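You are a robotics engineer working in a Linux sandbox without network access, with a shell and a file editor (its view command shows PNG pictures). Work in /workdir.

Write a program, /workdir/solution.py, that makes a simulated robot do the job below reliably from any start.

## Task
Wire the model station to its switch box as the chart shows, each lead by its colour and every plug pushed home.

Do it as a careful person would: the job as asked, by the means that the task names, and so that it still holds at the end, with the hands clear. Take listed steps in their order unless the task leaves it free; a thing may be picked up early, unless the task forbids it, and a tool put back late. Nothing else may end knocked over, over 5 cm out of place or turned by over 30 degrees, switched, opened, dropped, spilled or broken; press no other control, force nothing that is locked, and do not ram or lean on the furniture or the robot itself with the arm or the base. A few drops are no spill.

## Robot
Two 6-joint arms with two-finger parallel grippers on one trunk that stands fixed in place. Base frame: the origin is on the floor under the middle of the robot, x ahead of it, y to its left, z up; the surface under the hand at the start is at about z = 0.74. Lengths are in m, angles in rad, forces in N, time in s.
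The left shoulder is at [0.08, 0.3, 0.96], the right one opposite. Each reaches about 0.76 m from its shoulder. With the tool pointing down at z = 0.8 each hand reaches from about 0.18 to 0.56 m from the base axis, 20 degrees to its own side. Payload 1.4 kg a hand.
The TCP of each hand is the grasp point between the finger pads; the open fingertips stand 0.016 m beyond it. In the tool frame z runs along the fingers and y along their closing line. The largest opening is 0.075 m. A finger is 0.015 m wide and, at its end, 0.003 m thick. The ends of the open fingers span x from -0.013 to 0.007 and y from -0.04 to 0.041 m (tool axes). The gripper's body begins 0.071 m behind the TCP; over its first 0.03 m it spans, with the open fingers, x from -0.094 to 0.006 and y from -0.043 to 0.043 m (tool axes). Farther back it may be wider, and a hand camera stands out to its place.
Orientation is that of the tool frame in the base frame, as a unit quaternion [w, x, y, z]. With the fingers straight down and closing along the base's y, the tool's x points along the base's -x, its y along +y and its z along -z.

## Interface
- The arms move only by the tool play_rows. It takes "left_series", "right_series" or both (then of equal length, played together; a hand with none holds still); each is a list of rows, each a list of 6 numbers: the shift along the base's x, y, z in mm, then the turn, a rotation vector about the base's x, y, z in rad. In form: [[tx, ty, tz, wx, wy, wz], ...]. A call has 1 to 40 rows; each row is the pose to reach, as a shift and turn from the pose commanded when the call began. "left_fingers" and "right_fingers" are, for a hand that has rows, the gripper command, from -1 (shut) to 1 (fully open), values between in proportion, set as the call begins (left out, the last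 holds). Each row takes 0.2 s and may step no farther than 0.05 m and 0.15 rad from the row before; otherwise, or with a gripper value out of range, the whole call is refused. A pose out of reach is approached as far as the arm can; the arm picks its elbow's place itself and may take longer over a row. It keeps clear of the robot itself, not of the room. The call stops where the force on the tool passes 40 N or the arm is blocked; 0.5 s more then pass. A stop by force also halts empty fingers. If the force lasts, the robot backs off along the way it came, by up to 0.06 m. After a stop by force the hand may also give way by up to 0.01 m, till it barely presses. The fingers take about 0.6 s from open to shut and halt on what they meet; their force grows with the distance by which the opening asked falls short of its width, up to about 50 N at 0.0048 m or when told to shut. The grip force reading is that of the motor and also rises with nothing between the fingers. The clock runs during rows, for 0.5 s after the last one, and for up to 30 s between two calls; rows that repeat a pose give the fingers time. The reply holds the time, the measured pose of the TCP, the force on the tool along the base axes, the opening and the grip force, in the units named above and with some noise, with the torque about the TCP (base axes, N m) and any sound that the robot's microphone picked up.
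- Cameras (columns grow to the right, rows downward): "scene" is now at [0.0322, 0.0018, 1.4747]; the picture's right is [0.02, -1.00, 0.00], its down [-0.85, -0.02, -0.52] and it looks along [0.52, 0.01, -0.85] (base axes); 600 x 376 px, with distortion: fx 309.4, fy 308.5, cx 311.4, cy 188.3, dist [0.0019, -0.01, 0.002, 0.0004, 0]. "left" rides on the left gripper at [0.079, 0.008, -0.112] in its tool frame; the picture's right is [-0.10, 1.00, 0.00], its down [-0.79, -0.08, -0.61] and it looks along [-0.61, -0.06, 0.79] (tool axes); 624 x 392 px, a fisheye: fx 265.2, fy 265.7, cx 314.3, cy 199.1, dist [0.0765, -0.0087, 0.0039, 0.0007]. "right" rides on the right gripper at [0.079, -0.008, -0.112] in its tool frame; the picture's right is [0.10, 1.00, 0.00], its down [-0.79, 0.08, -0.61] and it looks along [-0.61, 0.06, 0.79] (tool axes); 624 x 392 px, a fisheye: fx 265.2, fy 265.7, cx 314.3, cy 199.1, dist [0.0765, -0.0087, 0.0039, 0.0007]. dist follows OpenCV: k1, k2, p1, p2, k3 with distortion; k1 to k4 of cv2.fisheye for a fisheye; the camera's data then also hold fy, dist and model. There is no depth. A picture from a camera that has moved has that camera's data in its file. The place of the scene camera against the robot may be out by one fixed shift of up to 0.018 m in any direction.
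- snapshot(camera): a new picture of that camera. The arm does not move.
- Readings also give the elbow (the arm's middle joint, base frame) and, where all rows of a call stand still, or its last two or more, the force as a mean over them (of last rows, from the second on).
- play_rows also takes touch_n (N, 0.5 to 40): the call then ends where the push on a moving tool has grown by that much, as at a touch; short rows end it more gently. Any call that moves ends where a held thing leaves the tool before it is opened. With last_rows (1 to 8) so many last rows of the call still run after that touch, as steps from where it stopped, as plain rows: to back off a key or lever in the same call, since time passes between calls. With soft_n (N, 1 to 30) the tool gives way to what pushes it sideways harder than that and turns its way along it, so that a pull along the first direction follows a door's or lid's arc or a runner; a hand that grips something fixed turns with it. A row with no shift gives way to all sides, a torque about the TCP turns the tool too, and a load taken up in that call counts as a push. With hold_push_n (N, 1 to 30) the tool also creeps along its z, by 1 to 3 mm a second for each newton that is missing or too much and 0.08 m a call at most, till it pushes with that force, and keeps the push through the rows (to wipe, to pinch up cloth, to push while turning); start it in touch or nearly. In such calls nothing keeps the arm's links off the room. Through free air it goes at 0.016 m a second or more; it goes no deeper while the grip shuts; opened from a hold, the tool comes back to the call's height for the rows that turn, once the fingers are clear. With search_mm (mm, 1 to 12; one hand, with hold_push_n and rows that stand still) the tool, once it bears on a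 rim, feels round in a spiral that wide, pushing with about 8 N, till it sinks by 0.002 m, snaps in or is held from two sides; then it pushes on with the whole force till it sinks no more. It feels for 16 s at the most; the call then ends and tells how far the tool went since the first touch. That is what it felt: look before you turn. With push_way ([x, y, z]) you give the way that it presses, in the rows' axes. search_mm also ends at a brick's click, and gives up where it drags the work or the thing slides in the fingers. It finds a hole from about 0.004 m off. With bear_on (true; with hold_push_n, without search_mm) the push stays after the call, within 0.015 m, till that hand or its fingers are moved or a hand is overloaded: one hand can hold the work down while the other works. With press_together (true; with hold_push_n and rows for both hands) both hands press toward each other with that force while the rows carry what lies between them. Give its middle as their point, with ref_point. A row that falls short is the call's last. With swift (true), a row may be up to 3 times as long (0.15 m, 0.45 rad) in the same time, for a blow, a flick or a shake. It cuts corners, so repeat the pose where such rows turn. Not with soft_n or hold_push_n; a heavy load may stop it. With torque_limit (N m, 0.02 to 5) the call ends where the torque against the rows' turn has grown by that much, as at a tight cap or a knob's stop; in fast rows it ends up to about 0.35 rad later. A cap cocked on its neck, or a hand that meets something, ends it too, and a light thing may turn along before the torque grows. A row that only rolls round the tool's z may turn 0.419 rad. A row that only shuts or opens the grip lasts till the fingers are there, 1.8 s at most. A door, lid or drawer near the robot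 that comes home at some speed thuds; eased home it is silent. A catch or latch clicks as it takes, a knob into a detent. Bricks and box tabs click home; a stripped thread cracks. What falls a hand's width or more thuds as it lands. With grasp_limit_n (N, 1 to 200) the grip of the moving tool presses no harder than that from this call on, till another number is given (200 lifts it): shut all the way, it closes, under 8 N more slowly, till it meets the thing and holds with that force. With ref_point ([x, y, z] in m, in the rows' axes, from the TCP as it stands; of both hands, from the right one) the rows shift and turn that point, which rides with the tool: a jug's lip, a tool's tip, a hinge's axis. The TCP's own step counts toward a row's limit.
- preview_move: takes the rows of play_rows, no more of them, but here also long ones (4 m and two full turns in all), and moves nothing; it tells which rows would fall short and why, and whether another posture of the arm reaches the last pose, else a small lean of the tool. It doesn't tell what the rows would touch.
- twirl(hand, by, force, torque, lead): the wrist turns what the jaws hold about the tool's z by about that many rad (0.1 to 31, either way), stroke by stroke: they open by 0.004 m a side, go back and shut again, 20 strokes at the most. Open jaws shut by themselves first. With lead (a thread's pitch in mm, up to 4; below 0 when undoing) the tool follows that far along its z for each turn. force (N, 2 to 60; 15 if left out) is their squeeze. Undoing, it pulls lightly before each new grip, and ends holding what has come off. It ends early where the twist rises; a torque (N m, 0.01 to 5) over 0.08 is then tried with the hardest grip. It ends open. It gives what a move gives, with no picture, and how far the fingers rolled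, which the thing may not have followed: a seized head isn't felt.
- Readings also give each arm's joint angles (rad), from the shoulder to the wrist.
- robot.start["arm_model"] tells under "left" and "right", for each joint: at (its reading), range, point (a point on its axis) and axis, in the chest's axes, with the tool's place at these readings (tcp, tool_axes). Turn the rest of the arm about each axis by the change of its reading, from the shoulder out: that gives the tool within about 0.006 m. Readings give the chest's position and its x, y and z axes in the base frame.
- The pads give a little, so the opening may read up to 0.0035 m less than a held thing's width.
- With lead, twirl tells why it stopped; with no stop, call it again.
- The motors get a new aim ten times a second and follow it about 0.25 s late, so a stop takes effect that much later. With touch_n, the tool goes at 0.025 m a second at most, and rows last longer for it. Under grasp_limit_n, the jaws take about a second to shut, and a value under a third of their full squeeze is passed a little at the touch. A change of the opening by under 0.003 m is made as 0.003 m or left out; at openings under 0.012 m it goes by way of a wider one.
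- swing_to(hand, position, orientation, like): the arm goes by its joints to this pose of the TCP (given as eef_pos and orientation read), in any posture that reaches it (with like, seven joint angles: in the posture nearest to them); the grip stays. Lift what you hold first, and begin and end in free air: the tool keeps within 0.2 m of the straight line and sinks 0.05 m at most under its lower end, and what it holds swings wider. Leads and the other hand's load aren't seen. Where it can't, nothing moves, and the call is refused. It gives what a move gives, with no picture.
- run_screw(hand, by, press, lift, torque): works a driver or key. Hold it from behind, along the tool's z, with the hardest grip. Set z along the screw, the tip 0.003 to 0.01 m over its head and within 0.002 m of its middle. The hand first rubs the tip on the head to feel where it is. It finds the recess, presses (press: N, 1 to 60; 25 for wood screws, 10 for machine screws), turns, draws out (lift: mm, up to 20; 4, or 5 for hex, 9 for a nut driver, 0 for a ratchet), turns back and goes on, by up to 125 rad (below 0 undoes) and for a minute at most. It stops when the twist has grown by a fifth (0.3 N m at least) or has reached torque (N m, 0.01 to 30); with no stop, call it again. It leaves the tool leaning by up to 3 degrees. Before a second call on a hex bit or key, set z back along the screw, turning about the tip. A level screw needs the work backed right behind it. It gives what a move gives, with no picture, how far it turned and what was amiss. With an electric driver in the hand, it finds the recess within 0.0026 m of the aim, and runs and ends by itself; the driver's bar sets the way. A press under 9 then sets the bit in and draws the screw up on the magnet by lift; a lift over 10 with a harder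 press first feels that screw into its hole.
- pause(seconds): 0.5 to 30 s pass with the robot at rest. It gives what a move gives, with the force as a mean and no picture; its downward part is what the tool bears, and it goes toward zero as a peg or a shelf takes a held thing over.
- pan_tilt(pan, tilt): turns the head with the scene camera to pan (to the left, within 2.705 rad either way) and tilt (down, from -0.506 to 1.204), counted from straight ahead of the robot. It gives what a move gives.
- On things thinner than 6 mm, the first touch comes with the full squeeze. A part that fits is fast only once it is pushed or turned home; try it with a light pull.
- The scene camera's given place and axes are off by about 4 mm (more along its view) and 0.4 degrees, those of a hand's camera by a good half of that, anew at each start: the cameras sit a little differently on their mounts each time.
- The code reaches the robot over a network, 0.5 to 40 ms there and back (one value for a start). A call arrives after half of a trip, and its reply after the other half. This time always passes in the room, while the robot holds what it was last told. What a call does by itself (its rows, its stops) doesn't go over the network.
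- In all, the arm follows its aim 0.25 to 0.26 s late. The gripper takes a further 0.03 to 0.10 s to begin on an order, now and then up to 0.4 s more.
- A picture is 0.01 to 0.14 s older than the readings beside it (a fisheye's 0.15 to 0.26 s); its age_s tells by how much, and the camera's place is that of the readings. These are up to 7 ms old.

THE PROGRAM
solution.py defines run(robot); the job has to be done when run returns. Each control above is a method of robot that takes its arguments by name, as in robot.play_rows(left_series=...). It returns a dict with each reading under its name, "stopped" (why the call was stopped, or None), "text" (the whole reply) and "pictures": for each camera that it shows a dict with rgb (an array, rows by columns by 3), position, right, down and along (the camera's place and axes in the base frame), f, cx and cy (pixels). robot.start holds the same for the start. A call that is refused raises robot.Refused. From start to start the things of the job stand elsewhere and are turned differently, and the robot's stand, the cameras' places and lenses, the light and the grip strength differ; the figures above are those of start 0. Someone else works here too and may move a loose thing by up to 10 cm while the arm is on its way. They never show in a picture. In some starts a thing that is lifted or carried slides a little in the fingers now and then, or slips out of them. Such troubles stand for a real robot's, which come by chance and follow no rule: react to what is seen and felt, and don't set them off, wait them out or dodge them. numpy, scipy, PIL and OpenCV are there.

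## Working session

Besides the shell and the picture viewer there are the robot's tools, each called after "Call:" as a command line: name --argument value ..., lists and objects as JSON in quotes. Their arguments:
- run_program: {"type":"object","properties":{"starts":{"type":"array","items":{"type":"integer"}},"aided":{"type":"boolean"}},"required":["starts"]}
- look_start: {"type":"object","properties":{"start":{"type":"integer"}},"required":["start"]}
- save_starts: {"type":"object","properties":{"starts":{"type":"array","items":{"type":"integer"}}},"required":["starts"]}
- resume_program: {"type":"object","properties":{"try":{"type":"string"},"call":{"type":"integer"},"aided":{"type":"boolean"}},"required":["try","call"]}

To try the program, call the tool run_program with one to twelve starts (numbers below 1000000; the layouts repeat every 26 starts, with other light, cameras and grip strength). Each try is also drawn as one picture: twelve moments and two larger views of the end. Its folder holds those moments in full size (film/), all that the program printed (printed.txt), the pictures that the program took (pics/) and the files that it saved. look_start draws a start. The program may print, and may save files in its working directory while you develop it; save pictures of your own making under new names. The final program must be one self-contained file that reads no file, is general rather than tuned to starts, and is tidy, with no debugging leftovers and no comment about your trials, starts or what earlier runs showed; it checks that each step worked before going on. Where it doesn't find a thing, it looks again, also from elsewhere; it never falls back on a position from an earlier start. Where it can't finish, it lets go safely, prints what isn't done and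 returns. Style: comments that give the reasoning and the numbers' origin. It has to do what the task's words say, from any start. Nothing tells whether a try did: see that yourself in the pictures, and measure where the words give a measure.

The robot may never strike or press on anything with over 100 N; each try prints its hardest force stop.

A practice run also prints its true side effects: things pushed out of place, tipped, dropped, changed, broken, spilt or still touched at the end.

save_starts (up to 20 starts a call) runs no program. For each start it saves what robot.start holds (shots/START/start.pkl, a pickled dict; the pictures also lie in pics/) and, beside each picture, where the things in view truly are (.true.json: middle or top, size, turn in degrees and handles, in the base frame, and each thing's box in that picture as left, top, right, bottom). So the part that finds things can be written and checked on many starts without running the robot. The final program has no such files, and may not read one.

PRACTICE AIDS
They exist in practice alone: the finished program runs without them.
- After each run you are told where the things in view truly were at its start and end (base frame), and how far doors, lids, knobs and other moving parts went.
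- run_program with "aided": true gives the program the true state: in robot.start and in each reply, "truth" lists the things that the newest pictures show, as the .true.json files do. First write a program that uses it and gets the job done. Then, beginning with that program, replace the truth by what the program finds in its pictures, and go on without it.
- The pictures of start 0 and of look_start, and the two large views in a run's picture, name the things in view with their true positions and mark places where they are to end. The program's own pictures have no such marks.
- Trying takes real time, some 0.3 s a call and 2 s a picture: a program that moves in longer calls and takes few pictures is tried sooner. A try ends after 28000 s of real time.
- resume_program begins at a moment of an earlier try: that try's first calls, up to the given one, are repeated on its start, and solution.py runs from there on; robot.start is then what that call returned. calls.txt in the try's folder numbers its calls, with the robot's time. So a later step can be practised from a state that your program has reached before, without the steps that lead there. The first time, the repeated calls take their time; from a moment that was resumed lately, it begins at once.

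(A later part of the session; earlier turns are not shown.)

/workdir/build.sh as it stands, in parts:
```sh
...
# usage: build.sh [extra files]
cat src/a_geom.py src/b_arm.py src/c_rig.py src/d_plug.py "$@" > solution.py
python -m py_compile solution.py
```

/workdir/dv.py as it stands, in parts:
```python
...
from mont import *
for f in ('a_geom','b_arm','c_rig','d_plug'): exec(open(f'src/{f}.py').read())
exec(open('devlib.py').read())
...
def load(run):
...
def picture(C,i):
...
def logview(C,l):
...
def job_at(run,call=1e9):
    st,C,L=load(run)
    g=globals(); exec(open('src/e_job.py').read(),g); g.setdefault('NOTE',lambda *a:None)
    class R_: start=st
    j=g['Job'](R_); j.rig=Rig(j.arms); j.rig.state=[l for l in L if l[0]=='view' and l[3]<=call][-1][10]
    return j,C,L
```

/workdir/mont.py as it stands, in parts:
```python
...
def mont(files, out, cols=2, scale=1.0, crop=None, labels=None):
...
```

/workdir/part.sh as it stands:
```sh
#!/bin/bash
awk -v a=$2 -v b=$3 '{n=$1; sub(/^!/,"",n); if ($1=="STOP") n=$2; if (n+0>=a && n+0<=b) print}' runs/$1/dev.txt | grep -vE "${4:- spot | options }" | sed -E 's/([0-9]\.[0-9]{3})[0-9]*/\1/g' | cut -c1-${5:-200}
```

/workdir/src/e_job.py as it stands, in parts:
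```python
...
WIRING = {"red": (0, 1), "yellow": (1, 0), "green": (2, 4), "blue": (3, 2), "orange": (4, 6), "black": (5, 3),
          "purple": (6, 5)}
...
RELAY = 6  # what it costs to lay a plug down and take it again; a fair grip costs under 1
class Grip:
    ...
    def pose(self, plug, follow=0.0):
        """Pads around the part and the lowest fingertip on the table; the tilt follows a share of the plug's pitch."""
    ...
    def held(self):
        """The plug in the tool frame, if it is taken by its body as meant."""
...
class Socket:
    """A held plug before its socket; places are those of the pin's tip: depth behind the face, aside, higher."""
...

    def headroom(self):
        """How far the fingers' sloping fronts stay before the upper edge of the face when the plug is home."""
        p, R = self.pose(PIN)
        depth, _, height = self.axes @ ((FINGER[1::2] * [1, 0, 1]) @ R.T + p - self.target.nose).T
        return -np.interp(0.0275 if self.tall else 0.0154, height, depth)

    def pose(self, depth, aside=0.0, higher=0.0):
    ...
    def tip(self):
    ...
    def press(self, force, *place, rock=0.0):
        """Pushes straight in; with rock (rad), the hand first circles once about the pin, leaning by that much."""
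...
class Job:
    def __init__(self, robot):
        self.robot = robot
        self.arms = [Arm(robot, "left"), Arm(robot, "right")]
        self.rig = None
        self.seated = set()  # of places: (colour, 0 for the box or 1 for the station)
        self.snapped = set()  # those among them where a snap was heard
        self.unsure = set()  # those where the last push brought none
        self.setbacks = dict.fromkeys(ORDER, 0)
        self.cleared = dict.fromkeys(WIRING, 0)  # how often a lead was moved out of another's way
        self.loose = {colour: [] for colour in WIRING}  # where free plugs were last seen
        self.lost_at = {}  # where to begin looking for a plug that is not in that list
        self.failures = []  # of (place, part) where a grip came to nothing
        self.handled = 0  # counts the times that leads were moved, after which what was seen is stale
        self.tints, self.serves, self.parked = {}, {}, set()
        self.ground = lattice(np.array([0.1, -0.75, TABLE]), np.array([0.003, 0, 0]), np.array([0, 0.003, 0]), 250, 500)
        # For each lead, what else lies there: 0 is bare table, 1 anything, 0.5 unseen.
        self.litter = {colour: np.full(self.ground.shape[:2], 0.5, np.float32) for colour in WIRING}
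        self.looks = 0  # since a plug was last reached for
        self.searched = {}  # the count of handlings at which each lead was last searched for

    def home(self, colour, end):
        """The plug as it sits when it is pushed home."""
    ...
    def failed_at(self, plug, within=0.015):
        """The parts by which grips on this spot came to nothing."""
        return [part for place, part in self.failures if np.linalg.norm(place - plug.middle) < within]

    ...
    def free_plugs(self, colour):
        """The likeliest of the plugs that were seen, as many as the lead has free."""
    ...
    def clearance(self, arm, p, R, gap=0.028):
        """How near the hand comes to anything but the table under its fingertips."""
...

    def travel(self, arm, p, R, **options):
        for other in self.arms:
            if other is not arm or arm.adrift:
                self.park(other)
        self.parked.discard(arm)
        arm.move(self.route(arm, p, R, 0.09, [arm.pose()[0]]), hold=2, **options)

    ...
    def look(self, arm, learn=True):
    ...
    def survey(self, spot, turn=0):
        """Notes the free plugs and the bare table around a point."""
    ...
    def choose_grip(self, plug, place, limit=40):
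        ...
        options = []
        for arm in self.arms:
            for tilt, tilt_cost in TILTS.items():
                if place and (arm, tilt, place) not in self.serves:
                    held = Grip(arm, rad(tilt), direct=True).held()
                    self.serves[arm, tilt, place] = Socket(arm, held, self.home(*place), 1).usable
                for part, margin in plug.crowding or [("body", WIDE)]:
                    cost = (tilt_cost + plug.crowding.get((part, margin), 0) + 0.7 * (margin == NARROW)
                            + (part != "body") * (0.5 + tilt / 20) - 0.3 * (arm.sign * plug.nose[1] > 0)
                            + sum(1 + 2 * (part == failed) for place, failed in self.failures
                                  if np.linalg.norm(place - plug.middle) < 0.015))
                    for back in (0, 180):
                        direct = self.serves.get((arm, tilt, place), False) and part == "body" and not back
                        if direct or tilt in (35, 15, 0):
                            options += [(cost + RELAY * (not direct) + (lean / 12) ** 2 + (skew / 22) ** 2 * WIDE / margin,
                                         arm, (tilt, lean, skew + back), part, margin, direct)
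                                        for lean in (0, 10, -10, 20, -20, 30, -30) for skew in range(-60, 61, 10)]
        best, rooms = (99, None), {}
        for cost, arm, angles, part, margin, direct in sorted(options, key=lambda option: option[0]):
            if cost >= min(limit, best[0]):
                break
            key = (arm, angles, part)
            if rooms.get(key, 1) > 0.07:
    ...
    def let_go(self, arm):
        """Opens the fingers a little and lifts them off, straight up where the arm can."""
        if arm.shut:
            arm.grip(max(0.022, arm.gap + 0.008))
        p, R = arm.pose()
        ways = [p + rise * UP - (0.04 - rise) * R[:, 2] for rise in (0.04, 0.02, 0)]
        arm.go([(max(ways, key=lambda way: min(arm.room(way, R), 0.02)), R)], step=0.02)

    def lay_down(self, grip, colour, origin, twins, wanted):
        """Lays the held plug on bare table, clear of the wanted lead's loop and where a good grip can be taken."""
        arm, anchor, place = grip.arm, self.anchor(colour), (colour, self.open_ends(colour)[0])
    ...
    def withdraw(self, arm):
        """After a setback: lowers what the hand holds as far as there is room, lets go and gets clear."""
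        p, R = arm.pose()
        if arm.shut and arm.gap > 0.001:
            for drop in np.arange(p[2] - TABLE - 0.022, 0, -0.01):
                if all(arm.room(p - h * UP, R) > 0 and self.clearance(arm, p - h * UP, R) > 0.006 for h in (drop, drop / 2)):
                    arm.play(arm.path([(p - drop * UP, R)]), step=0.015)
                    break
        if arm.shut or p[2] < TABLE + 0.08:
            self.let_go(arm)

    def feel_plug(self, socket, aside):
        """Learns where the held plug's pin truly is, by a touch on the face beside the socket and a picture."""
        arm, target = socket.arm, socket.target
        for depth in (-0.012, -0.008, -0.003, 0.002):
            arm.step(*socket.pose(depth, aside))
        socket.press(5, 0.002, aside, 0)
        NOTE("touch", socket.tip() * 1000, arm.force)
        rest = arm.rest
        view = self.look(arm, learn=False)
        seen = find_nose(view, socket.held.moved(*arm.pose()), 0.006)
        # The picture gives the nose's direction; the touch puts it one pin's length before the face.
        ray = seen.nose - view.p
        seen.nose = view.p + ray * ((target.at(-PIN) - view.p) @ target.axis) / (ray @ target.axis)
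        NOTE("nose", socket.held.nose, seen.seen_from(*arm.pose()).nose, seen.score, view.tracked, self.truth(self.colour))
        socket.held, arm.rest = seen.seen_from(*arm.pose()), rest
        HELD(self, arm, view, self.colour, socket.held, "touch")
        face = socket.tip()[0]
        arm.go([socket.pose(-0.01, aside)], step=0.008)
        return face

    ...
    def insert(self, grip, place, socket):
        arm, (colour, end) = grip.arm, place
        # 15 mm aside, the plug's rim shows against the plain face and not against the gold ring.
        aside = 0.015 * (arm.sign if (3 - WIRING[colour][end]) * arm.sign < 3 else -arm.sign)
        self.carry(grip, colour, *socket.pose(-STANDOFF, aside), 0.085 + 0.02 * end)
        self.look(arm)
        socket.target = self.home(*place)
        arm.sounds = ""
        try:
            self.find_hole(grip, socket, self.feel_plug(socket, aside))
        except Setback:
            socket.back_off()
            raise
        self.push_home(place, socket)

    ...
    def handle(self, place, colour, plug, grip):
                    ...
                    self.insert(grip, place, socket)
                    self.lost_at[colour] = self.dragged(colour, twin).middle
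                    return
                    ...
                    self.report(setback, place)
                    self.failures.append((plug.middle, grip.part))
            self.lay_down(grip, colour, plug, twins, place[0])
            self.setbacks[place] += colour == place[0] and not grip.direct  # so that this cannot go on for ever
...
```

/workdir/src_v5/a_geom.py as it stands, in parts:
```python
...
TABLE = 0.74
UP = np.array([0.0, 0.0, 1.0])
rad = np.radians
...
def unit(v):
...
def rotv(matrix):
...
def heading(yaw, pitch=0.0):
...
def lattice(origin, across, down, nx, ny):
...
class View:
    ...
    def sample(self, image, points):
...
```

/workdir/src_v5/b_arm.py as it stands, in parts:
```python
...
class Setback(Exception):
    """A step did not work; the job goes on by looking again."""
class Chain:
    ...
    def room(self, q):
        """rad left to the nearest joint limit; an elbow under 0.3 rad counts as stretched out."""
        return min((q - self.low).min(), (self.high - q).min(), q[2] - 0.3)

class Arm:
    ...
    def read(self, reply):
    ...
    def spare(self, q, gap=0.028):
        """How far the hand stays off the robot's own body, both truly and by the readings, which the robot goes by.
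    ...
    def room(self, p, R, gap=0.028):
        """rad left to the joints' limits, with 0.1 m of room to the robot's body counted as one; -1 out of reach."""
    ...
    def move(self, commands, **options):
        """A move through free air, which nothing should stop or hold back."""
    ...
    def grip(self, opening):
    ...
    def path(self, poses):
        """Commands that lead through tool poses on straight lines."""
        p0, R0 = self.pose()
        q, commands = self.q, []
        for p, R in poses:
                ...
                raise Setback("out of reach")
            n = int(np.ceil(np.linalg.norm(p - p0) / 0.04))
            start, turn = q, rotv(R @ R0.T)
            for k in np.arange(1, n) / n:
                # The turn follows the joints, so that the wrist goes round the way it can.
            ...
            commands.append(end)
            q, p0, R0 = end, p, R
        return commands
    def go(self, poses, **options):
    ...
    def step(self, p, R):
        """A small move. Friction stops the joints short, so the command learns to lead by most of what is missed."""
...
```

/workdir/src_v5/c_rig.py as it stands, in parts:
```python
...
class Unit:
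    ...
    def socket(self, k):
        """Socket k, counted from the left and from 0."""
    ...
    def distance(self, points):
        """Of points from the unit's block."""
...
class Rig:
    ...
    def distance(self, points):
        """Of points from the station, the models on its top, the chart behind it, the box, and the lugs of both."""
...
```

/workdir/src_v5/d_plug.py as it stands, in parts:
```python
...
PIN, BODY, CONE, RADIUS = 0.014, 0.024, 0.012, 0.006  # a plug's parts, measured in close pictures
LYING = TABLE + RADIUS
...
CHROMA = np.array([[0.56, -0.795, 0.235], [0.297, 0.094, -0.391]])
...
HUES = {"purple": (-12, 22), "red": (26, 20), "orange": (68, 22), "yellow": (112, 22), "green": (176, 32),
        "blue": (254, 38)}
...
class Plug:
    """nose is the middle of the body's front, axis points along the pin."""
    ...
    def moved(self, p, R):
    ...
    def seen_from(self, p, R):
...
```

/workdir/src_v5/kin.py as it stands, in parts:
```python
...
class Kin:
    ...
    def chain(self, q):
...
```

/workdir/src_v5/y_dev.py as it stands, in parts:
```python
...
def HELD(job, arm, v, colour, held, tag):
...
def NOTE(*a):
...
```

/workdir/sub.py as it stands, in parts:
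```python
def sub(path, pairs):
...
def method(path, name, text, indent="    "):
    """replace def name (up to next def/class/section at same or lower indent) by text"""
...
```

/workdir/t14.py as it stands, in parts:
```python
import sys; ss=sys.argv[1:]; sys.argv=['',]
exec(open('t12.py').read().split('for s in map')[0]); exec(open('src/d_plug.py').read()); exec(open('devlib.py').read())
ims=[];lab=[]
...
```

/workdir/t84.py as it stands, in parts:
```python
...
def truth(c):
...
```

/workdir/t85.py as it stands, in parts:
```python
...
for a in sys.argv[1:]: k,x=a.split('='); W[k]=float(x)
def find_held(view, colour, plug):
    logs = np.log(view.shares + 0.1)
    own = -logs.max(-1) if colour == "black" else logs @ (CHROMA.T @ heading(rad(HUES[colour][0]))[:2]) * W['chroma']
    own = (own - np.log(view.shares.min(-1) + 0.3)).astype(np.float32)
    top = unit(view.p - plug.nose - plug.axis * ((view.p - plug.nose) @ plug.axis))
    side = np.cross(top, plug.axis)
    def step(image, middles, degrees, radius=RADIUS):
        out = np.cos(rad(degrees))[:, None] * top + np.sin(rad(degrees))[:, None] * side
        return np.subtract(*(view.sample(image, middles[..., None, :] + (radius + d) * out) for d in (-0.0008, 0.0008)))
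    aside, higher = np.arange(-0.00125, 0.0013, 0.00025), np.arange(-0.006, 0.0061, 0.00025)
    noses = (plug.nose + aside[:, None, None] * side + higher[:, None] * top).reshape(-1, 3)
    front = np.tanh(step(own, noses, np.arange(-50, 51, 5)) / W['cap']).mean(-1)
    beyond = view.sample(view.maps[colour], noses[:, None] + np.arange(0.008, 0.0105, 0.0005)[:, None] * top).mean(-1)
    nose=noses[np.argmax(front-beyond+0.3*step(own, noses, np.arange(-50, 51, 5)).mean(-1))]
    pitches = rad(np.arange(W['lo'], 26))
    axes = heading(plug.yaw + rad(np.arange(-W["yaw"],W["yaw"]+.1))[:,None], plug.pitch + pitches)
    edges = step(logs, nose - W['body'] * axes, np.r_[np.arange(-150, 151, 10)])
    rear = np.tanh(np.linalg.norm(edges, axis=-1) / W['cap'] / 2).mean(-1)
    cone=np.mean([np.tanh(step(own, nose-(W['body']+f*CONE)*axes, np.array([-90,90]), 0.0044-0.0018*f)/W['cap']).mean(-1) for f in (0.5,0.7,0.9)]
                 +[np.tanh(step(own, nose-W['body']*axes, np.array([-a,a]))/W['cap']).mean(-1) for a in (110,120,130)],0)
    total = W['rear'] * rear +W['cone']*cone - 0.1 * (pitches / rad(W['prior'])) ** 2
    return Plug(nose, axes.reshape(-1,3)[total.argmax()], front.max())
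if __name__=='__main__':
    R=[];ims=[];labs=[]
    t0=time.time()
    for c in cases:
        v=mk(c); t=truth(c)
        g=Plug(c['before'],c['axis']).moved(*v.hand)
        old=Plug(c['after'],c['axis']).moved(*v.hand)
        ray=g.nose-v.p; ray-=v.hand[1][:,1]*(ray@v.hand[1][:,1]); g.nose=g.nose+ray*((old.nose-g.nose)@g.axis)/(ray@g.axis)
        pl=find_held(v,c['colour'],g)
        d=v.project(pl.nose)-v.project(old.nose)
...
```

```bash
cd /workdir && cat > t86.py <<'E'
import glob,re,sys,collections
S=collections.defaultdict(list)
for d in sorted(glob.glob(f'runs/{sys.argv[1]}_*')):
    G=collections.defaultdict(list); last=None
    for s in open(d+'/dev.txt'):
        m=re.match(r'(\d+) grip \((\w+) (\d)\) (\w+) (\w+) (\w+) .*(True|False)',s)
        if m: G[m[2]].append(('H' if 'hoist' in s else 'c' if m[2]!=m[4] else 'D' if m[7]=='True' else 'r')+(m[6][0] if m[6]!='body' else '')+m[3])
        m=re.match(r'!(\d+) ([a-z]+)\d: (.*)',s)
        if m: G[m[2]].append('!')
    print(d[-7:].replace('start',''),' '.join(f"{k[:3]}:{''.join(v)}" for k,v in G.items()))
E
python t86.py 020; python t86.py 019; python t65.py 020 | tail -8
```

```text
27 pur:D0D1 bla:D0D1 ora:H0D1 red:c0c0D0!D0D1 yel:D0!H0D1 gre:D0D1 blu:H0D1!D1
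31 pur:c0H0D1 bla:D0D1 ora:D0D1 red:c0c0D0D1 yel:H0D1 gre:D0D1 blu:H0!!!!!!!!!!!!!!!!!!!
32 pur:D0D1 bla:H0D1 ora:H0D1 red:H0D1 yel:H0D1 gre:D0D1!D1 blu:H0D1
33 pur:H0D1 bla:D0D1 ora:D0D1 red:D0D1 yel:D0D1 gre:D0D1 blu:H0D1
35 pur:c0D0D1 bla:H0D1 ora:H0D1 red:H0!D1 yel:c0H0D1 gre:D0D1 blu:H0D1
37 pur:c0D0D1 bla:D0D1 ora:rp0H0!H0D1 red:D0D1 yel:D0D1 gre:D0D1 blu:H0D1
38 pur:c0c0c0D0D1 bla:H0D1 ora:D0D1 red:H0D1 yel:H0D1 gre:D0D1 blu:H0D1!
54 pur:c0c0c0D0D1 bla:H0D1 ora:rc0H0D1 red:c0D0D1 yel:c0D0c1D1 gre:D0D1 blu:H0!H0!H0!H0D1
60 pur:D0D1 bla:D0D1 ora:H0!H0D1 red:c0H0D1!D1 yel:H0D1 gre:D0D1 blu:H0D1
68 pur:c0H0D1 bla:D0D1 ora:H0D1 red:H0D1!!!!!!!!!!!!!!!!!!!!!!!!!!!!!!!!!!!!!!!!!!!! yel:D0!H0!!!!!!!!!!!!!!!!!!!!!!!!!!!!!!!!!!!!!!!!!!! gre:!D0!!H0!!!!!!!!!!!!!!!!!!!!!!!!!!!!!!!!!!!!!!!!! blu:!H0!!H0!!!!!!!!!!!!!!!!!!!!!!!!!!!!!!!!!!!!!!!!!
71 pur:r0D0D1 bla:D0D1 ora:H0D1 red:H0D1 yel:H0rp1D1 gre:H0!H0!H0D1!D1!D1!D1!D1!D1!rp1D1!D1!D1!!D1!rp1!rp1!rc1!D1!rc1!D1!!!!!!r1!!!!! blu:H0D1
73 pur:c0c0D0D1 bla:D0D1 ora:rc0D0D1 red:c0cp0H0!H0D1 yel:H0D1 gre:D0D1 blu:H0!H0!H0!H0!H0!H0!H0!H0!H0!H0!rc0!rp0H0D1
26 pur:c0D0D1 bla:D0D1 ora:D0D1 red:H0D1 yel:D0D1 blu:H0D1 gre:D0D1
28 pur:c0c0c0H0D1!D1 bla:D0rp1!rp1!rp1!rc1!rc1!rc1!rp1!rc1!rc1! ora:D0D1 red:c0c0D0D1 yel:D0D1 blu:H0!H0!H0D1 gre:D0D1
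29 pur:c0c0D0D1 bla:rp0D0D1 ora:H0cp1D1 red:c0c0H0D1 yel:D0D1 blu:H0D1 gre:D0D1
30 pur:D0D1 bla:D0D1 ora:D0D1 red:H0D1 yel:D0D1 blu:H0D1 gre:D0D1
34 pur:D0D1 bla:D0D1 ora:H0D1 red:c0H0D1 yel:c0H0D1 blu:H0rp1!D1!rp1!D1!rc1!rc1!rc1!D1!rp1! gre:D0D1
40 pur:D0c1D1 bla:H0D1 ora:H0D1 red:c0H0D1 yel:D0D1 blu:H0D1 gre:D0D1
42 pur:c0D0!H0D1 bla:D0 ora:H0D1 red:r0r0r0r0r0r0r0r0r0r0r0r0!r0r0r0r0r0r0r0r0r0r0r0r0r0!r0r0r0r0r0r0r0r0r0r0r0r0r0r0r0r0r0r0r0r0r0r0r0r0r0r0
44 pur:c0H0D1 bla:D0D1 ora:D0D1 red:D0D1 yel:D0D1 blu:r0H0D1 gre:D0D1
45 pur:r0r0r0r0r0r0r0r0r0r0r0r0r0r0r0r0r0r0r0r0r0r0r0r0r0!rc0r0r0r0r0r0r0r0r0r0r0r0r0r0r0r0r0r0r0r0r0r0r0r0r0r0r0r0r0r0r0r0r0r0r0r0r0r0r0r0r0r0r0r0r0r0r0
47 pur:c0c0D0D1 bla:D0rc1!!rc1!!rc1!!rp1!!rc1! ora:D0D1!c1D1 red:c0c0H0D1 yel:H0D1 blu:H0D1 gre:rp0D0D1
71 547 yel tilt 0. [0.41 0.21] 33.7 cost 0.4 err [19.  5.] al/side 19 -7 dyaw 39 crowd 12 F pitch -22.3
71 699 gre tilt 0. [0.31 0.22] 51.2 cost 0.1 err [ -4. -44.] al/side -38 -24 dyaw -55 crowd 1 T pitch 4.9
71 856 gre tilt 0. [0.39 0.19] 38.3 cost 0.1 err [-167. -133.] al/side -214 -1 dyaw -120 crowd 0 T pitch 2.9
71 1013 gre tilt 0. [0.29 0.22] 54.5 cost 0.1 err [ 64. -60.] al/side -12 -87 dyaw -21 crowd 0 T pitch -19.0
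71 1168 blu tilt 0. [0.29 0.18] 54.6 cost 1.6 err [31. -0.] al/side 18 -25 dyaw 9 crowd 0 T pitch -20.0
73 525 red tilt -7 [0.5  0.35] 31.6 cost 0.2 err [36. 26.] al/side 44 3 dyaw -12 crowd 0 T pitch 4.4
73 630 yel tilt 35 [0.48 0.35] 41.3 cost 0.1 err [-10.  21.] al/side 7 23 dyaw -13 crowd 0 T pitch 4.7
73 943 blu tilt 35 [0.46 0.35] 51.3 cost 0.4 err [ -7. -15.] al/side -16 -4 dyaw 1 crowd 0 T pitch -8.0
```

```bash
cd /workdir && cat t67.py; python t67.py 020_start54 020_start60 020_start32 020_start38 020_start33 020_start73; ls v | head
```

```text
# view of the box front from the inspect pictures at the end
from dv import *
ims=[];labs=[]
for run in sys.argv[1:]:
    upto=1e9
    if ':' in run: run,upto=run.split(':')
    j,C,L=job_at(run); b=j.rig.box
    V=[l for l in L if l[0]=='view' and l[3]<=float(upto) and l[7]>.06][-7:]
    c=b.world([-.05,-.02,0.02])
    def q(l):
        d=unit(c-l[4]); return -d[2]+(d@l[5][:,2])
    l=max(V,key=q); v=View(picture(C,l[3])); v.p,v.R=l[4],l[5]
    pts=b.world(lattice(np.array([.13,.22,.025]),np.array([0,-.001,0]),np.array([-.001,0,0]),450,250))
    ims.append((255*(v.sample(v.rgb,pts)[...,::-1]/255)**.7).astype(np.uint8)); labs.append(f'{run[-3:]}:{l[3]}')
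mont(ims,'v/a.png',3,1,labels=labs)
a.png
b.png
```

View /workdir/v/a.png

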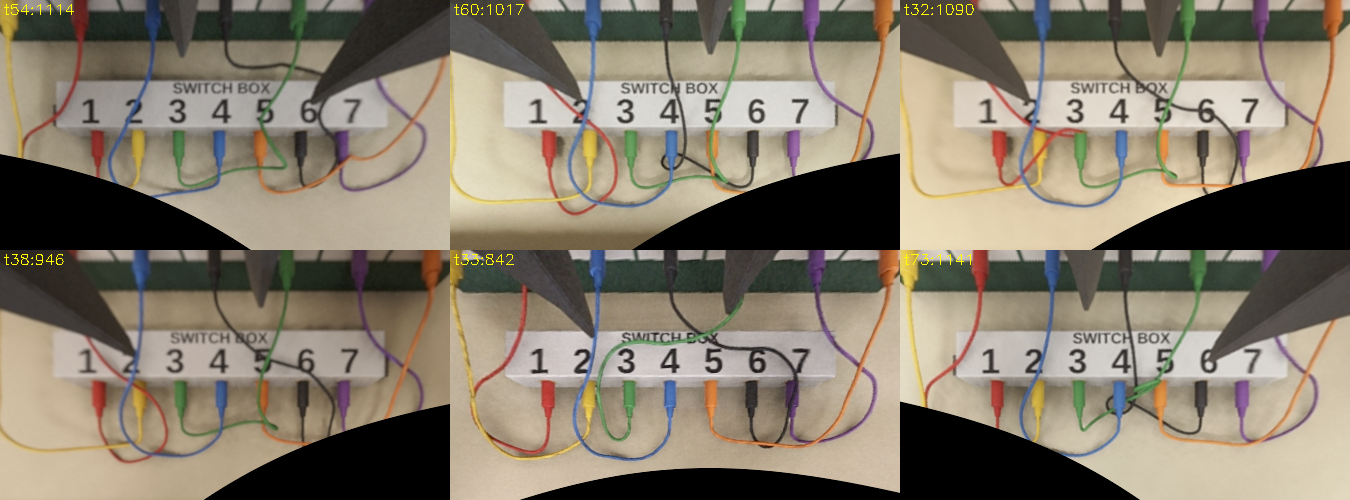

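```bash
cd /workdir && grep -nE "^(!|STOP)" runs/020_start68/dev.txt | cut -c1-260 | awk 'NR<8 || NR%25==0'; cat t69.py; ./part.sh 020_start35 470 495 "spot|options" 250;  ./part.sh 020_start38 900 912 "spot|options" 250
```

```text
247:!501 red1: the plug lies out of this grip's reach
248:STOP 503 ["left hand out of reach, approached as far as the arm can: row 9 (row 9: the arm would meet the robot's body; short by 0.003 m and 0.14 rad)"]
249:!503 red1: the arm was stopped
250:STOP 504 ["left hand out of reach, approached as far as the arm can: row 1 (row 1: the arm would meet the robot's body; short by 0.035 m and 0.0 rad)"]
251:!504 red1: the arm was stopped
252:STOP 505 ["left hand out of reach, approached as far as the arm can: row 1 (row 1: the arm would meet the robot's body; short by 0.036 m and 0.0 rad)"]
253:!505 red1: the arm was stopped
275:!514 yellow0: the arm was stopped
312:STOP 527 ["left hand out of reach, approached as far as the arm can: row 1 (row 1: the arm would meet the robot's body; short by 0.035 m and 0.0 rad)"]
337:!539 green0: the arm was stopped
362:STOP 552 ["left hand out of reach, approached as far as the arm can: row 1 (row 1: the arm would meet the robot's body; short by 0.035 m and 0.0 rad)"]
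387:!564 green0: the arm was stopped
412:STOP 577 ["left hand out of reach, approached as far as the arm can: row 1 (row 1: the arm would meet the robot's body; short by 0.036 m and 0.0 rad)"]
437:!589 blue0: the arm was stopped
462:STOP 602 ["left hand out of reach, approached as far as the arm can: row 1 (row 1: the arm would meet the robot's body; short by 0.035 m and 0.0 rad)"]
487:!614 blue0: the arm was stopped
512:STOP 627 ["left hand out of reach, approached as far as the arm can: row 1 (row 1: the arm would meet the robot's body; short by 0.036 m and 0.0 rad)"]
537:!639 red1: the arm was stopped
562:STOP 652 ["left hand out of reach, approached as far as the arm can: row 1 (row 1: the arm would meet the robot's body; short by 0.035 m and 0.0 rad)"]
587:!664 blue0: the arm was stopped
612:STOP 677 ["left hand out of reach, approached as far as the arm can: row 1 (row 1: the arm would meet the robot's body; short by 0.036 m and 0.0 rad)"]
# joints, lags and forces during calls a..b
from dv import *
j,C,L=job_at(sys.argv[1],int(sys.argv[3]))
for l in L:
    if l[0]=='move' and int(sys.argv[2])<=l[4]+1<=int(sys.argv[3]):
        a=j.arms[l[1]=='right']; r=C[l[4]][2]; p,R=a.pose(l[3])
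        W=np.linalg.solve(a.chain.jacobian(l[3],p).T,STIFFNESS*(l[2]-l[3]))
        print(l[4]+1,(p*1000).round(1),'yaw/tilt/lean',np.degrees([np.arctan2(-R[0,1],R[1,1]),np.arctan2(R[0,2],-R[2,2]),R[2,1]]).round(1),'W',W[:3].round(0),W[3:].round(2),r[l[1]+'_finger_gap'])
471 touch [0.6 -15.0 -0.2] [-6.6 0.3 0.6]
472 nose [-0.021 0.000 0.004] [-0.022 0.001 0.005] 0.135 True (([0.376 0.364 0.746] 90) ([0.345 0.113 0.757] 89))
485 poke [0.000 0.000] [-0.393 0.137 0.368] [5.1 -1.9 0.5] [9.6 -1.9 0.4] 1.499 [-9.2 0.0 0.6]
486 push 11 18 [10.8 -2.0 0.4] [-13.8 0.7 -0.1]  
487 push 14 18 [12.1 -2.3 0.4] [-16.3 1.0 1.4]  
488 push 14 18 [12.1 -2.1 0.4] [-11.0 -0.8 2.4]  rock
489 push 18 18 [12.2 -2.1 0.4] [-13.3 -3.8 0.0]  
STOP 490 ['stopped in row 18 (left hand): the force on the tool passed its limit at 40 N (the readings are from after the stop); the commanded pose is now the measured one']
!490 red0: the arm was stopped
904 poke [0.000 0.000] [-1.4 1.3 -0.7] [6.4 0.7 0.7] [12.0 0.8 0.3] 0.853 [-9.1 -0.5 -1.3]
905 push 11 21 [13.2 0.7 0.1] [-15.1 3.0 -3.5]  
906 push 14 21 [12.9 0.8 0.1] [-19.6 0.8 1.0]  
907 push 14 21 [12.6 0.7 0.1] [-13.9 -3.3 -0.2]  rock
908 push 17 21 [12.7 0.7 0.3] [-19.1 -1.9 1.5]  
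STOP 909 ['stopped in row 19 (left hand): the force on the tool passed its limit at 40 N (the readings are from after the stop); the commanded pose is now the measured one']
!909 blue1: the arm was stopped
```

```bash
cd /workdir && ./part.sh 020_start68 494 503 "spot|options" 200; python t69.py 020_start68 497 506; cat > t87.py <<'E'
from dv import *
j,C,L=job_at('020_start68',503)
a=j.arms[0]
for l in L:
    if l[0]=='move' and 501<=l[4]+1<=505:
        print(l[4]+1,'cmd',l[2],a.chain.pose(l[2])[0],a.spare(l[2],.075),'q',l[3],a.spare(l[3],.075), len(C[l[4]][1]['left_series']))
print(C[502][1]['left_series']); print(C[503][1]['left_series'][:4]); print(C[503][2]['text'])
E
python t87.py
```

```text
497 grip (red 1) red left body 0.008 [31.0 10.0 30.0] True [0.215 0.346 0.745] 49 (0 0 1 1 0 0) 
499 hover [0.210 0.346 0.746] [0.660 0.751 0.000] 0.863
501 plug [0.211 0.347 0.744] [45.5 6.3] -2.508 0.814 (([0.232 0.340 0.746] 90) ([0.309 0.176 0.758] 90))
!501 red1: the plug lies out of this grip's reach
STOP 503 ["left hand out of reach, approached as far as the arm can: row 9 (row 9: the arm would meet the robot's body; short by 0.003 m and 0.14 rad)"]
!503 red1: the arm was stopped
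498 [215.6 338.7 849.8] yaw/tilt/lean [78.6 -3.1  9.9] W [-3.  1. -0.] [-0.14 -0.68 -0.26] 0.0379
500 [210.9 338.1 784.4] yaw/tilt/lean [78.6 -2.6  9.5] W [ 2. -3. -3.] [0.7  0.61 0.27] 0.0379
502 [209.2 338.2 823.4] yaw/tilt/lean [78.5 -3.2 10.1] W [-3.  1.  2.] [-0.42 -0.81 -0.31] 0.0379
503 [189.6 327.8 845. ] yaw/tilt/lean [28.4 -2.4 19. ] W [ 20. 105.  32.] [-22.3    3.3  -10.19] 0.075
504 [189.6 327.8 845. ] yaw/tilt/lean [28.4 -2.4 19. ] W [323. 241. 110.] [-45.59  73.39  25.78] 0.075
505 [189.6 327.8 845. ] yaw/tilt/lean [28.4 -2.4 19. ] W [323. 241. 110.] [-45.59  73.39  25.78] 0.075
506 [189.6 327.8 845. ] yaw/tilt/lean [28.4 -2.4 19. ] W [323. 241. 110.] [-45.59  73.39  25.78] 0.075
502 cmd [ 0.1247 -0.1597  2.6376  0.698   2.1355  1.4506] [0.2279 0.3314 0.8268] 0.0022423444428173456 q [ 0.125  -0.1508  2.6375  0.7005  2.1354  1.4505] 0.0014609527210406592 5
503 cmd [ 0.0764 -0.2417  2.4864  0.8351  1.5896 -0.997 ] [0.2392 0.3264 0.8694] 0.026574929256542635 q [ 0.1127 -0.1984  2.5757  0.7727  1.9417  0.572 ] -0.011605073676384692 23
504 cmd [-0.4884  0.0822  1.8339  1.1613  1.5874 -0.5146] [0.2868 0.4481 0.9544] 0.12229358005218238 q [ 0.1127 -0.1984  2.5757  0.7727  1.9417  0.572 ] -0.011605073676384692 14
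505 cmd [-0.4884  0.0822  1.8339  1.1613  1.5874 -0.5146] [0.2868 0.4481 0.9544] 0.12229358005218238 q [ 0.1127 -0.1984  2.5757  0.7727  1.9417  0.572 ] -0.011605073676384692 14
[[-1.80695, 0.16524, 5.50717, 0.00129, 0.01126, -0.00033], [-5.90789, -2.77129, 6.76241, -0.02361, 0.07655, -0.10644], [-9.74091, -5.14709, 8.39624, -0.04829, 0.13854, -0.21467], [-13.23006, -6.96495, 10.34214, -0.07245, 0.19722, -0.32498], [-16.30402, -8.24114, 12.53201, -0.09582, 0.25255, -0.43729], [-18.89723, -9.00519, 14.89816, -0.11811, 0.30452, -0.55154], [-20.9509, -9.2995, 17.37514, -0.13903, 0.3531, -0.66768], [-22.414, -9.17848, 19.90151, -0.15829, 0.39828, -0.78561], [-23.24409, -8.7075, 22.42153, -0.17559, 0.44004, -0.90526], [-23.40811, -7.96153, 24.88656, -0.19062, 0.47838, -1.02655], [-22.88295, -7.02349, 27.2564, -0.20306, 0.51327, -1.14936], [-21.65601, -5.98252, 29.50025, -0.21257, 0.54472, -1.2736], [-19.72549, -4.93193, 31.59746, -0.21882, 0.57273, -1.39915], [-17.1006, -3.96717, 33.53798, -0.22143, 0.59729, -1.52587], [-13.80162, -3.18366, 35.3225, -0.22003, 0.6184, -1.65361], [-9.85969, -2.6746, 36.9623, -0.21422, 0.63608, -1.78221], [-5.31657, -2.52886, 38.47877, -0.20358, 0.65032, -1.91148], [-0.22412, -2.82893, 39.90267, -0.18764, 0.66115, -2.0412], [5.35635, -3.649, 41.27312, -0.16594, 0.66857, -2.17113], [11.35491, -5.05321, 42.6363, -0.13796, 0.67262, -2.30098], [11.3567, -5.05396, 42.64199, -0.13745, 0.67241, -2.30095], [11.3567, -5.05396, 42.64199, -0.13745, 0.67241, -2.30095], [11.3567, -5.05396, 42.64199, -0.13745, 0.67241, -2.30095]]
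[[-0.32545, 0.03523, 35.39022, -2e-05, -0.00028, -1e-05], [-0.78459, 0.08707, 70.67276, -9e-05, -0.00096, -2e-05], [-1.38974, 0.1603, 105.82531, -0.0002, -0.00207, -2e-05], [9.27112, 14.71928, 106.50919, -0.03998, 0.04076, -0.05173]]
time_s: 728.5
left_eef_pos: [0.2052, 0.3219, 0.8459]
left_orientation: [0.058, -0.223, 0.957, 0.175]
left_force: [0.3, -0.3, -1.1]
left_ft_torque: [0.01, -0.04, 0.02]
left_finger_gap: 0.075
left_grip_force: 0.0
left_joint angles: [0.113, -0.197, 0.0, 2.576, 0.771, 1.943, 0.574]
left_elbow: [0.0281, 0.304, 1.219]
left hand out of reach, approached as far as the arm can: row 1 (row 1: the arm would meet the robot's body; short by 0.035 m and 0.0 rad)
right_eef_pos: [0.2518, -0.4517, 1.0037]
right_orientation: [-0.018, 0.0, 1.0, 0.018]
right_force: [-1.1, 1.4, -1.0]
right_ft_torque: [-0.03, -0.02, -0.01]
right_finger_gap: 0.0217
right_grip_force: 0.2
right_joint angles: [-0.578, 0.079, 0.0, 1.658, 1.456, 1.562, -0.576]
right_elbow: [0.0939, -0.322, 1.2232]
left joints allow a turn about the tool's z of: [0.0, -0.524]
chest position: [0.0, -0.0, 0.9597]
chest axes: [[1.0, 0.0, 0.0], [0.0, 1.0, 0.0], [0.0, 0.0, 1.0]]
head pan, tilt: [0.0, 1.0]
```

```bash
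cd /workdir && cat > e6.py <<'E'
from sub import *
method('src/d_plug.py','find_nose','''
def find_held(view, colour, plug):
    """Moves a held plug across its axis, and pitches it, until its rims fit the picture of that hand's camera."""
    logs = np.log(view.shares + 0.1)
    # The fingers' shade and the face's sheen wash the colour out. What is left of its hue counts, and that every
    # lead is dark in at least one channel.
    own = -logs.max(-1) if colour == "black" else 1.5 * logs @ (heading(rad(HUES[colour][0]))[:2] @ CHROMA)
    own = (own - np.log(view.shares.min(-1) + 0.3)).astype(np.float32)
    back = view.p - plug.nose
    top = unit(back - plug.axis * (back @ plug.axis))
    side = np.cross(top, plug.axis)

    def edges(image, middles, arc):
        """Inside less outside along rims, arc degrees to each side of the top."""
        angles = rad(np.linspace(-arc, arc, 31))[:, None]
        out = np.cos(angles) * top + np.sin(angles) * side
        return np.subtract(*(view.sample(image, middles[:, None] + (RADIUS + off) * out) for off in (-0.0008, 0.0008)))

    # The fingers keep it centred to about a millimetre, and hide its front rim from about 50 degrees on.
    noses = lattice(plug.nose - 0.00125 * side - 0.006 * top, 0.00025 * side, 0.00025 * top, 11, 49).reshape(-1, 3)
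    front = edges(own, noses, 50)
    beyond = view.sample(view.maps[colour], noses[:, None] + np.linspace(0.008, 0.01, 5)[:, None] * top)
    nose = noses[np.argmax((np.tanh(front / 0.2) + 0.3 * front).mean(1) - beyond.mean(1))]
    if -unit(back) @ plug.axis < np.cos(rad(28)):  # only from nearly behind does the rear rim show plainly
        return Plug(nose, plug.axis)
    pitches = np.arange(-12, 26)
    axes = heading(plug.yaw, plug.pitch + rad(pitches))
    rear = np.tanh(np.linalg.norm(edges(logs, nose - (BODY + 0.0005) * axes, 150), axis=-1) / 0.4).mean(1)
    best = np.argmax(rear - (pitches / 80) ** 2)
    return Plug(nose, axes[best] if abs(pitches[best]) > 2 else plug.axis)  # the pitch errs by about a degree
''',indent="")
sub('src/b_arm.py',[
('''        """rad left to the nearest joint limit; an elbow under 0.3 rad counts as stretched out."""
        return min((q - self.low).min(), (self.high - q).min(), q[2] - 0.3)''',
'''        """rad left to the nearest joint limit. An elbow is stretched out at 0.3 rad, and gains little reach before."""
        return min((q - self.low).min(), (self.high - q).min(), (q[2] - 0.3) / 2.5)'''),
('''        p0, R0 = self.pose()
        q, commands = self.q, []''','''        p0, q, commands = self.pose()[0], self.q, []'''),
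('''            n = int(np.ceil(np.linalg.norm(p - p0) / 0.04))
            start, turn = q, rotv(R @ R0.T)
''','''            start, n = q, int(np.ceil(max(np.linalg.norm(p - p0) / 0.04, np.abs(end - q).max() / 0.4)))
'''),
('q, p0, R0 = end, p, R','q, p0 = end, p'),
])
method('src/e_job.py','route','''
    def route(self, arm, p, R, over, via, gap=0.0):
        """Up, across and down: as low as clears the rig, and as far ahead as the hand needs to turn clear of the robot."""
        arm.rest = (np.zeros(3), np.eye(3))
        (p0, R0), goal, gap = arm.pose(), arm.angles(p, R), max(gap, arm.gap)
        if goal is None:
            raise Setback("out of reach")
        stops, routes = via + [p], []
        for height in TABLE + np.arange(over, 0.28, 0.03):
            for ahead in (0, 0.27, 0.33):
                poses = [(np.maximum(at, [ahead, -1, height]), arm.pose(arm.q + (goal - arm.q) * k / (len(stops) - 1))[1])
                         for k, at in enumerate(stops)]
                if p0[2] < height - 0.03 and arm.room(p0 + 0.02 * UP, R0, gap) > 0:
                    poses.insert(0, (p0 + 0.02 * UP, R0))
                if ahead > p[0]:
                    poses.append((np.maximum(p, [0, -1, min(height, p[2] + 0.03)]), R))
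                commands = arm.path([pose for pose in poses if arm.room(*pose) > 0] + [(p, R)])
                # Near both ends, the rig is as close as it has to be.
                across = [q for q in commands if min(np.linalg.norm((arm.pose(q)[0] - end)[:2]) for end in (p0, p)) > 0.015]
                lack = (sum(max(0.015 - self.clearance(arm, *arm.pose(q), gap), 0) for q in across)
                        + sum(max(min(0.008, arm.spare(goal, gap)) - arm.spare(q, gap), 0) for q in commands))
                if lack < 0.001:
                    return commands
                routes.append((lack + 0.01 * (height + ahead), commands))
        return min(routes, key=lambda route: route[0])[1]
''')
sub('src/e_job.py',[
('arm.move(self.route(arm, p, R, 0.09, [arm.pose()[0]]), hold=2, **options)',
 'arm.move(self.route(arm, p, R, 0.09, [arm.pose()[0]], opening or 0), hold=2, opening=opening)'),
('def travel(self, arm, p, R, **options):','def travel(self, arm, p, R, opening=None):'),
('''        ways = [p + rise * UP - (0.04 - rise) * R[:, 2] for rise in (0.04, 0.02, 0)]
        arm.go([(max(ways, key=lambda way: min(arm.room(way, R), 0.02)), R)], step=0.02)''',
'''        ways = [p + rise * UP - (0.04 - rise) * R[:, 2] for rise in (0.04, 0.02, 0)]
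        # At full reach only the way to the shoulder is left, and at the robot's body only the way ahead.
        ways += [p + 0.03 * UP + 0.04 * way for way in (unit(arm.chain.points[0] - p), heading(0.0))
                 if self.clearance(arm, p + 0.015 * UP + 0.02 * way, R) > 0.005]
        arm.go([(max(ways, key=lambda way: min(arm.room(way, R, arm.gap), 0.02)), R)], step=0.02)'''),
('if arm.shut or p[2] < TABLE + 0.08:','if arm.shut or p[2] < TABLE + 0.08 or arm.spare(arm.q, arm.gap) < 0:'),
# failures remember the grip
('''        """The parts by which grips on this spot came to nothing."""
        return [part for place, part in self.failures if''','''        """The grips on this spot that came to nothing."""
        return [grip for place, grip in self.failures if'''),
('self.failures = []  # of (place, part) where a grip came to nothing','self.failures = []  # of (spot, grip) that came to nothing'),
('''                            + (part != "body") * (0.5 + tilt / 20) - 0.3 * (arm.sign * plug.nose[1] > 0)
                            + sum(1 + 2 * (part == failed) for place, failed in self.failures
                                  if np.linalg.norm(place - plug.middle) < 0.015))
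''','''                            + (part != "body") * (0.5 + tilt / 20) - 0.3 * (arm.sign * plug.nose[1] > 0))
'''),
('''                        if direct or tilt in (35, 15, 0):
                            options += [(cost + RELAY * (not direct) + (lean''','''                        extra = RELAY * (not direct) + sum(1 + (part == failed.part) * (1 + 2 * (direct == failed.direct))
                                                           for failed in self.failed_at(plug))
                        if direct or tilt in (35, 15, 0):
                            options += [(cost + extra + (lean'''),
('''                    self.failures.append((plug.middle, grip.part))
            self.lay''','''                    self.failures.append((plug.middle, grip))
            self.lay'''),
('''            self.failures.append((plug.middle, grip.part))
            raise''','''            self.failures.append((plug.middle, grip))
            raise'''),
])
method('src/e_job.py','feel_plug','''
    def feel_plug(self, colour, socket, aside):
        """Learns where the held plug's pin truly is, by a touch on the face beside the socket and a picture."""
        arm, target = socket.arm, socket.target
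        for depth in (-0.012, -0.008, -0.003, 0.002):
            arm.step(*socket.pose(depth, aside))
        socket.press(5, 0.002, aside, 0)
        NOTE("touch", socket.tip() * 1000, arm.force)
        rest = arm.rest
        view = self.look(arm, learn=False)
        p, R = arm.pose()
        # The picture gives the nose's direction; the touch puts it one pin's length before the face.
        guess = socket.held.moved(p, R)
        ray = R @ ((guess.nose - view.p) @ R * [1, 0, 1])
        guess.nose += ray * ((target.at(-PIN) - guess.nose) @ target.axis) / (ray @ target.axis)
        held, arm.rest = find_held(view, colour, guess).seen_from(p, R), rest
        NOTE("nose", socket.held.nose, held.nose, round(np.degrees(held.pitch - socket.held.pitch)), view.tracked, self.truth(colour))
        HELD(self, arm, view, colour, held, "touch")
        socket.update(held)
        face = socket.tip()[0]
        arm.go([socket.pose(-0.01, aside)], step=0.008)
        return face
''')
sub('src/e_job.py',[
('self.feel_plug(socket, aside)','self.feel_plug(colour, socket, aside)'),
('''    def headroom(self):''','''    def update(self, held):
        """Takes over how the plug is truly held, and lines it up afresh if the arm can."""
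        lined_up, self.held = Socket(self.arm, held, self.target), held
        if lined_up.usable and np.linalg.norm(rotv(lined_up.R @ self.R.T)) < rad(15):
            self.R, self.strength = lined_up.R, lined_up.strength

    def headroom(self):'''),
])
E
python e6.py && ./b.sh && python lint.py | grep -v unused
cat >> dv.py <<'E'
def replay(run,call):
    """job with litter and loose plugs as at that call"""
    import re
    j,C,L=job_at(run,call)
    for s in open(sorted(glob.glob(f'runs/{run}'))[-1]+'/dev.txt'):
        m=re.match(r'(\d+) (grip \((\w+) (\d)\)|eased)',s)
        if m and int(m[1])<=call:
            if m[3]: pl=(m[3],int(m[4]))
            else: j.seated.add(pl)
    for l in L:
        if l[0]=='view' and l[3]<=call and l[7]>.06:
            v=logview(C,l); j.overlook=lambda *a,**k:v
            d=v.hand[1]@np.array([-np.sin(rad(15)),0,np.cos(rad(15))]); j.handled+=1
            j.survey(v.p+d*(LYING-v.p[2])/d[2])
    del j.overlook
    return j,C,L
E
grep -E "grip \(red 0\) red|bed \(red" runs/020_start{60,32,38}/dev.txt | cut -c1-200
```

```text
never used: []
runs/020_start60/dev.txt:432 grip (red 0) red left body 0.008 [0.0000 0.0000 0.0000] True [0.2351 0.1469 0.7460] -81 (0 0 1 2 0 0) hoist
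runs/020_start60/dev.txt:445 bed (red 1) ([0.2379 -0.0471 0.7460] -62.57) 1.51
runs/020_start60/dev.txt:623 bed (red 1) ([0.3557 0.1642 0.7460] -30) 0.845
runs/020_start32/dev.txt:386 grip (red 0) red left body 0.0045 [15.0 0.0 -10.0] True [0.2339 0.2743 0.7460] -69 (3 1 12 12 0 0) hoist
runs/020_start32/dev.txt:399 bed (red 1) ([0.2665 -0.0246 0.7460] -69.83) 0.9264
runs/020_start38/dev.txt:471 grip (red 0) red left body 0.008 [25.0 0.0 0.0] True [0.2684 0.1689 0.7460] -99 (0 0 1 1 0 0) hoist
runs/020_start38/dev.txt:484 bed (red 1) ([0.2681 0.0185 0.7460] -71.36) 0.3244
```

```bash
cd /workdir && cat > t88.py <<'E'
from dv import *
ims=[];labs=[]
for a in sys.argv[1:]:
    run,call,colour=a.split(':'); call=int(call)
    j,C,L=replay(run,call)
    im=cv2.cvtColor((255-200*j.litter[colour]).astype(np.uint8),cv2.COLOR_GRAY2BGR)
    im[j.rig.distance(j.ground)<.001]=(120,160,120)
    im=cv2.resize(im,None,fx=2,fy=2,interpolation=0)
    px=lambda p:tuple(int(x) for x in (p-j.ground[0,0])[:2]/.0015)
    for c in WIRING:
        for pl in j.free_plugs(c): cv2.arrowedLine(im,px(pl.at(-.036)),px(pl.at(PIN)),(0,0,255) if c==colour else (255,0,0),2,tipLength=.3)
    cv2.circle(im,px(j.home(colour,0).at(-.036)),int(.225/.0015),(0,0,255),1)
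    ims.append(im.transpose(1,0,2)[::-1,::-1][120:,80:560].copy()); labs.append(a[-12:])
mont(ims,'v/a.png',3,1,labels=labs)
E
time python t88.py 020_start60:432:red 020_start32:386:red 020_start38:471:red
```

```text
Traceback (most recent call last):
  File "/workdir/t88.py", line 10, in <module>
    for c in WIRING:
             ^^^^^^
NameError: name 'WIRING' is not defined

real	0m22.087s
user	0m21.257s
sys	0m0.323s
```

View /workdir/v/a.png

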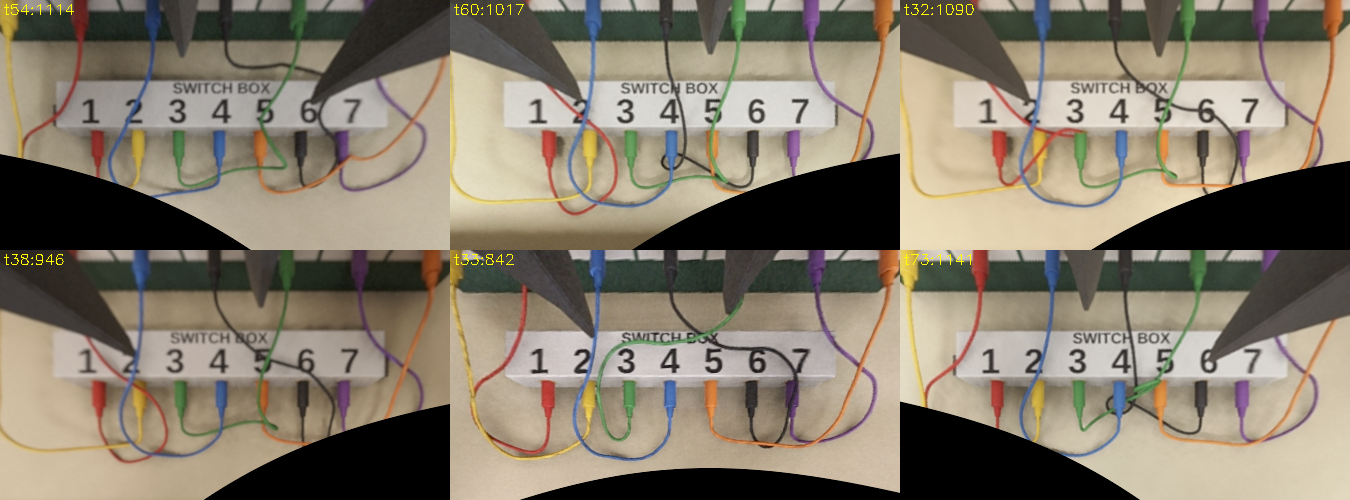

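```bash
cd /workdir && sed -i "s/for f in ('a_geom','b_arm','c_rig','d_plug'): exec/for f in ('a_geom','b_arm','c_rig','d_plug','e_job'): exec/" dv.py && python - <<'E'
s=open('dv.py').read()
s=s.replace('''    for l in L:
        if l[0]=='view' and l[3]<=call and l[7]>.06:''','''    import os
    f=f'/tmp/rp_{run}_{call}.pkl'
    if os.path.exists(f):
        j.litter,j.loose,j.handled=pickle.load(open(f,'rb')); return j,C,L
    for l in L:
        if l[0]=='view' and l[3]<=call and l[7]>.06:''').replace('''    del j.overlook
''','''    del j.overlook
    pickle.dump((j.litter,j.loose,j.handled),open(f,'wb'))
''')
open('dv.py','w').write(s)
E
time python t88.py 020_start60:432:red 020_start32:386:red 020_start38:471:red
```

```text
real	0m54.260s
user	0m52.318s
sys	0m0.706s
```

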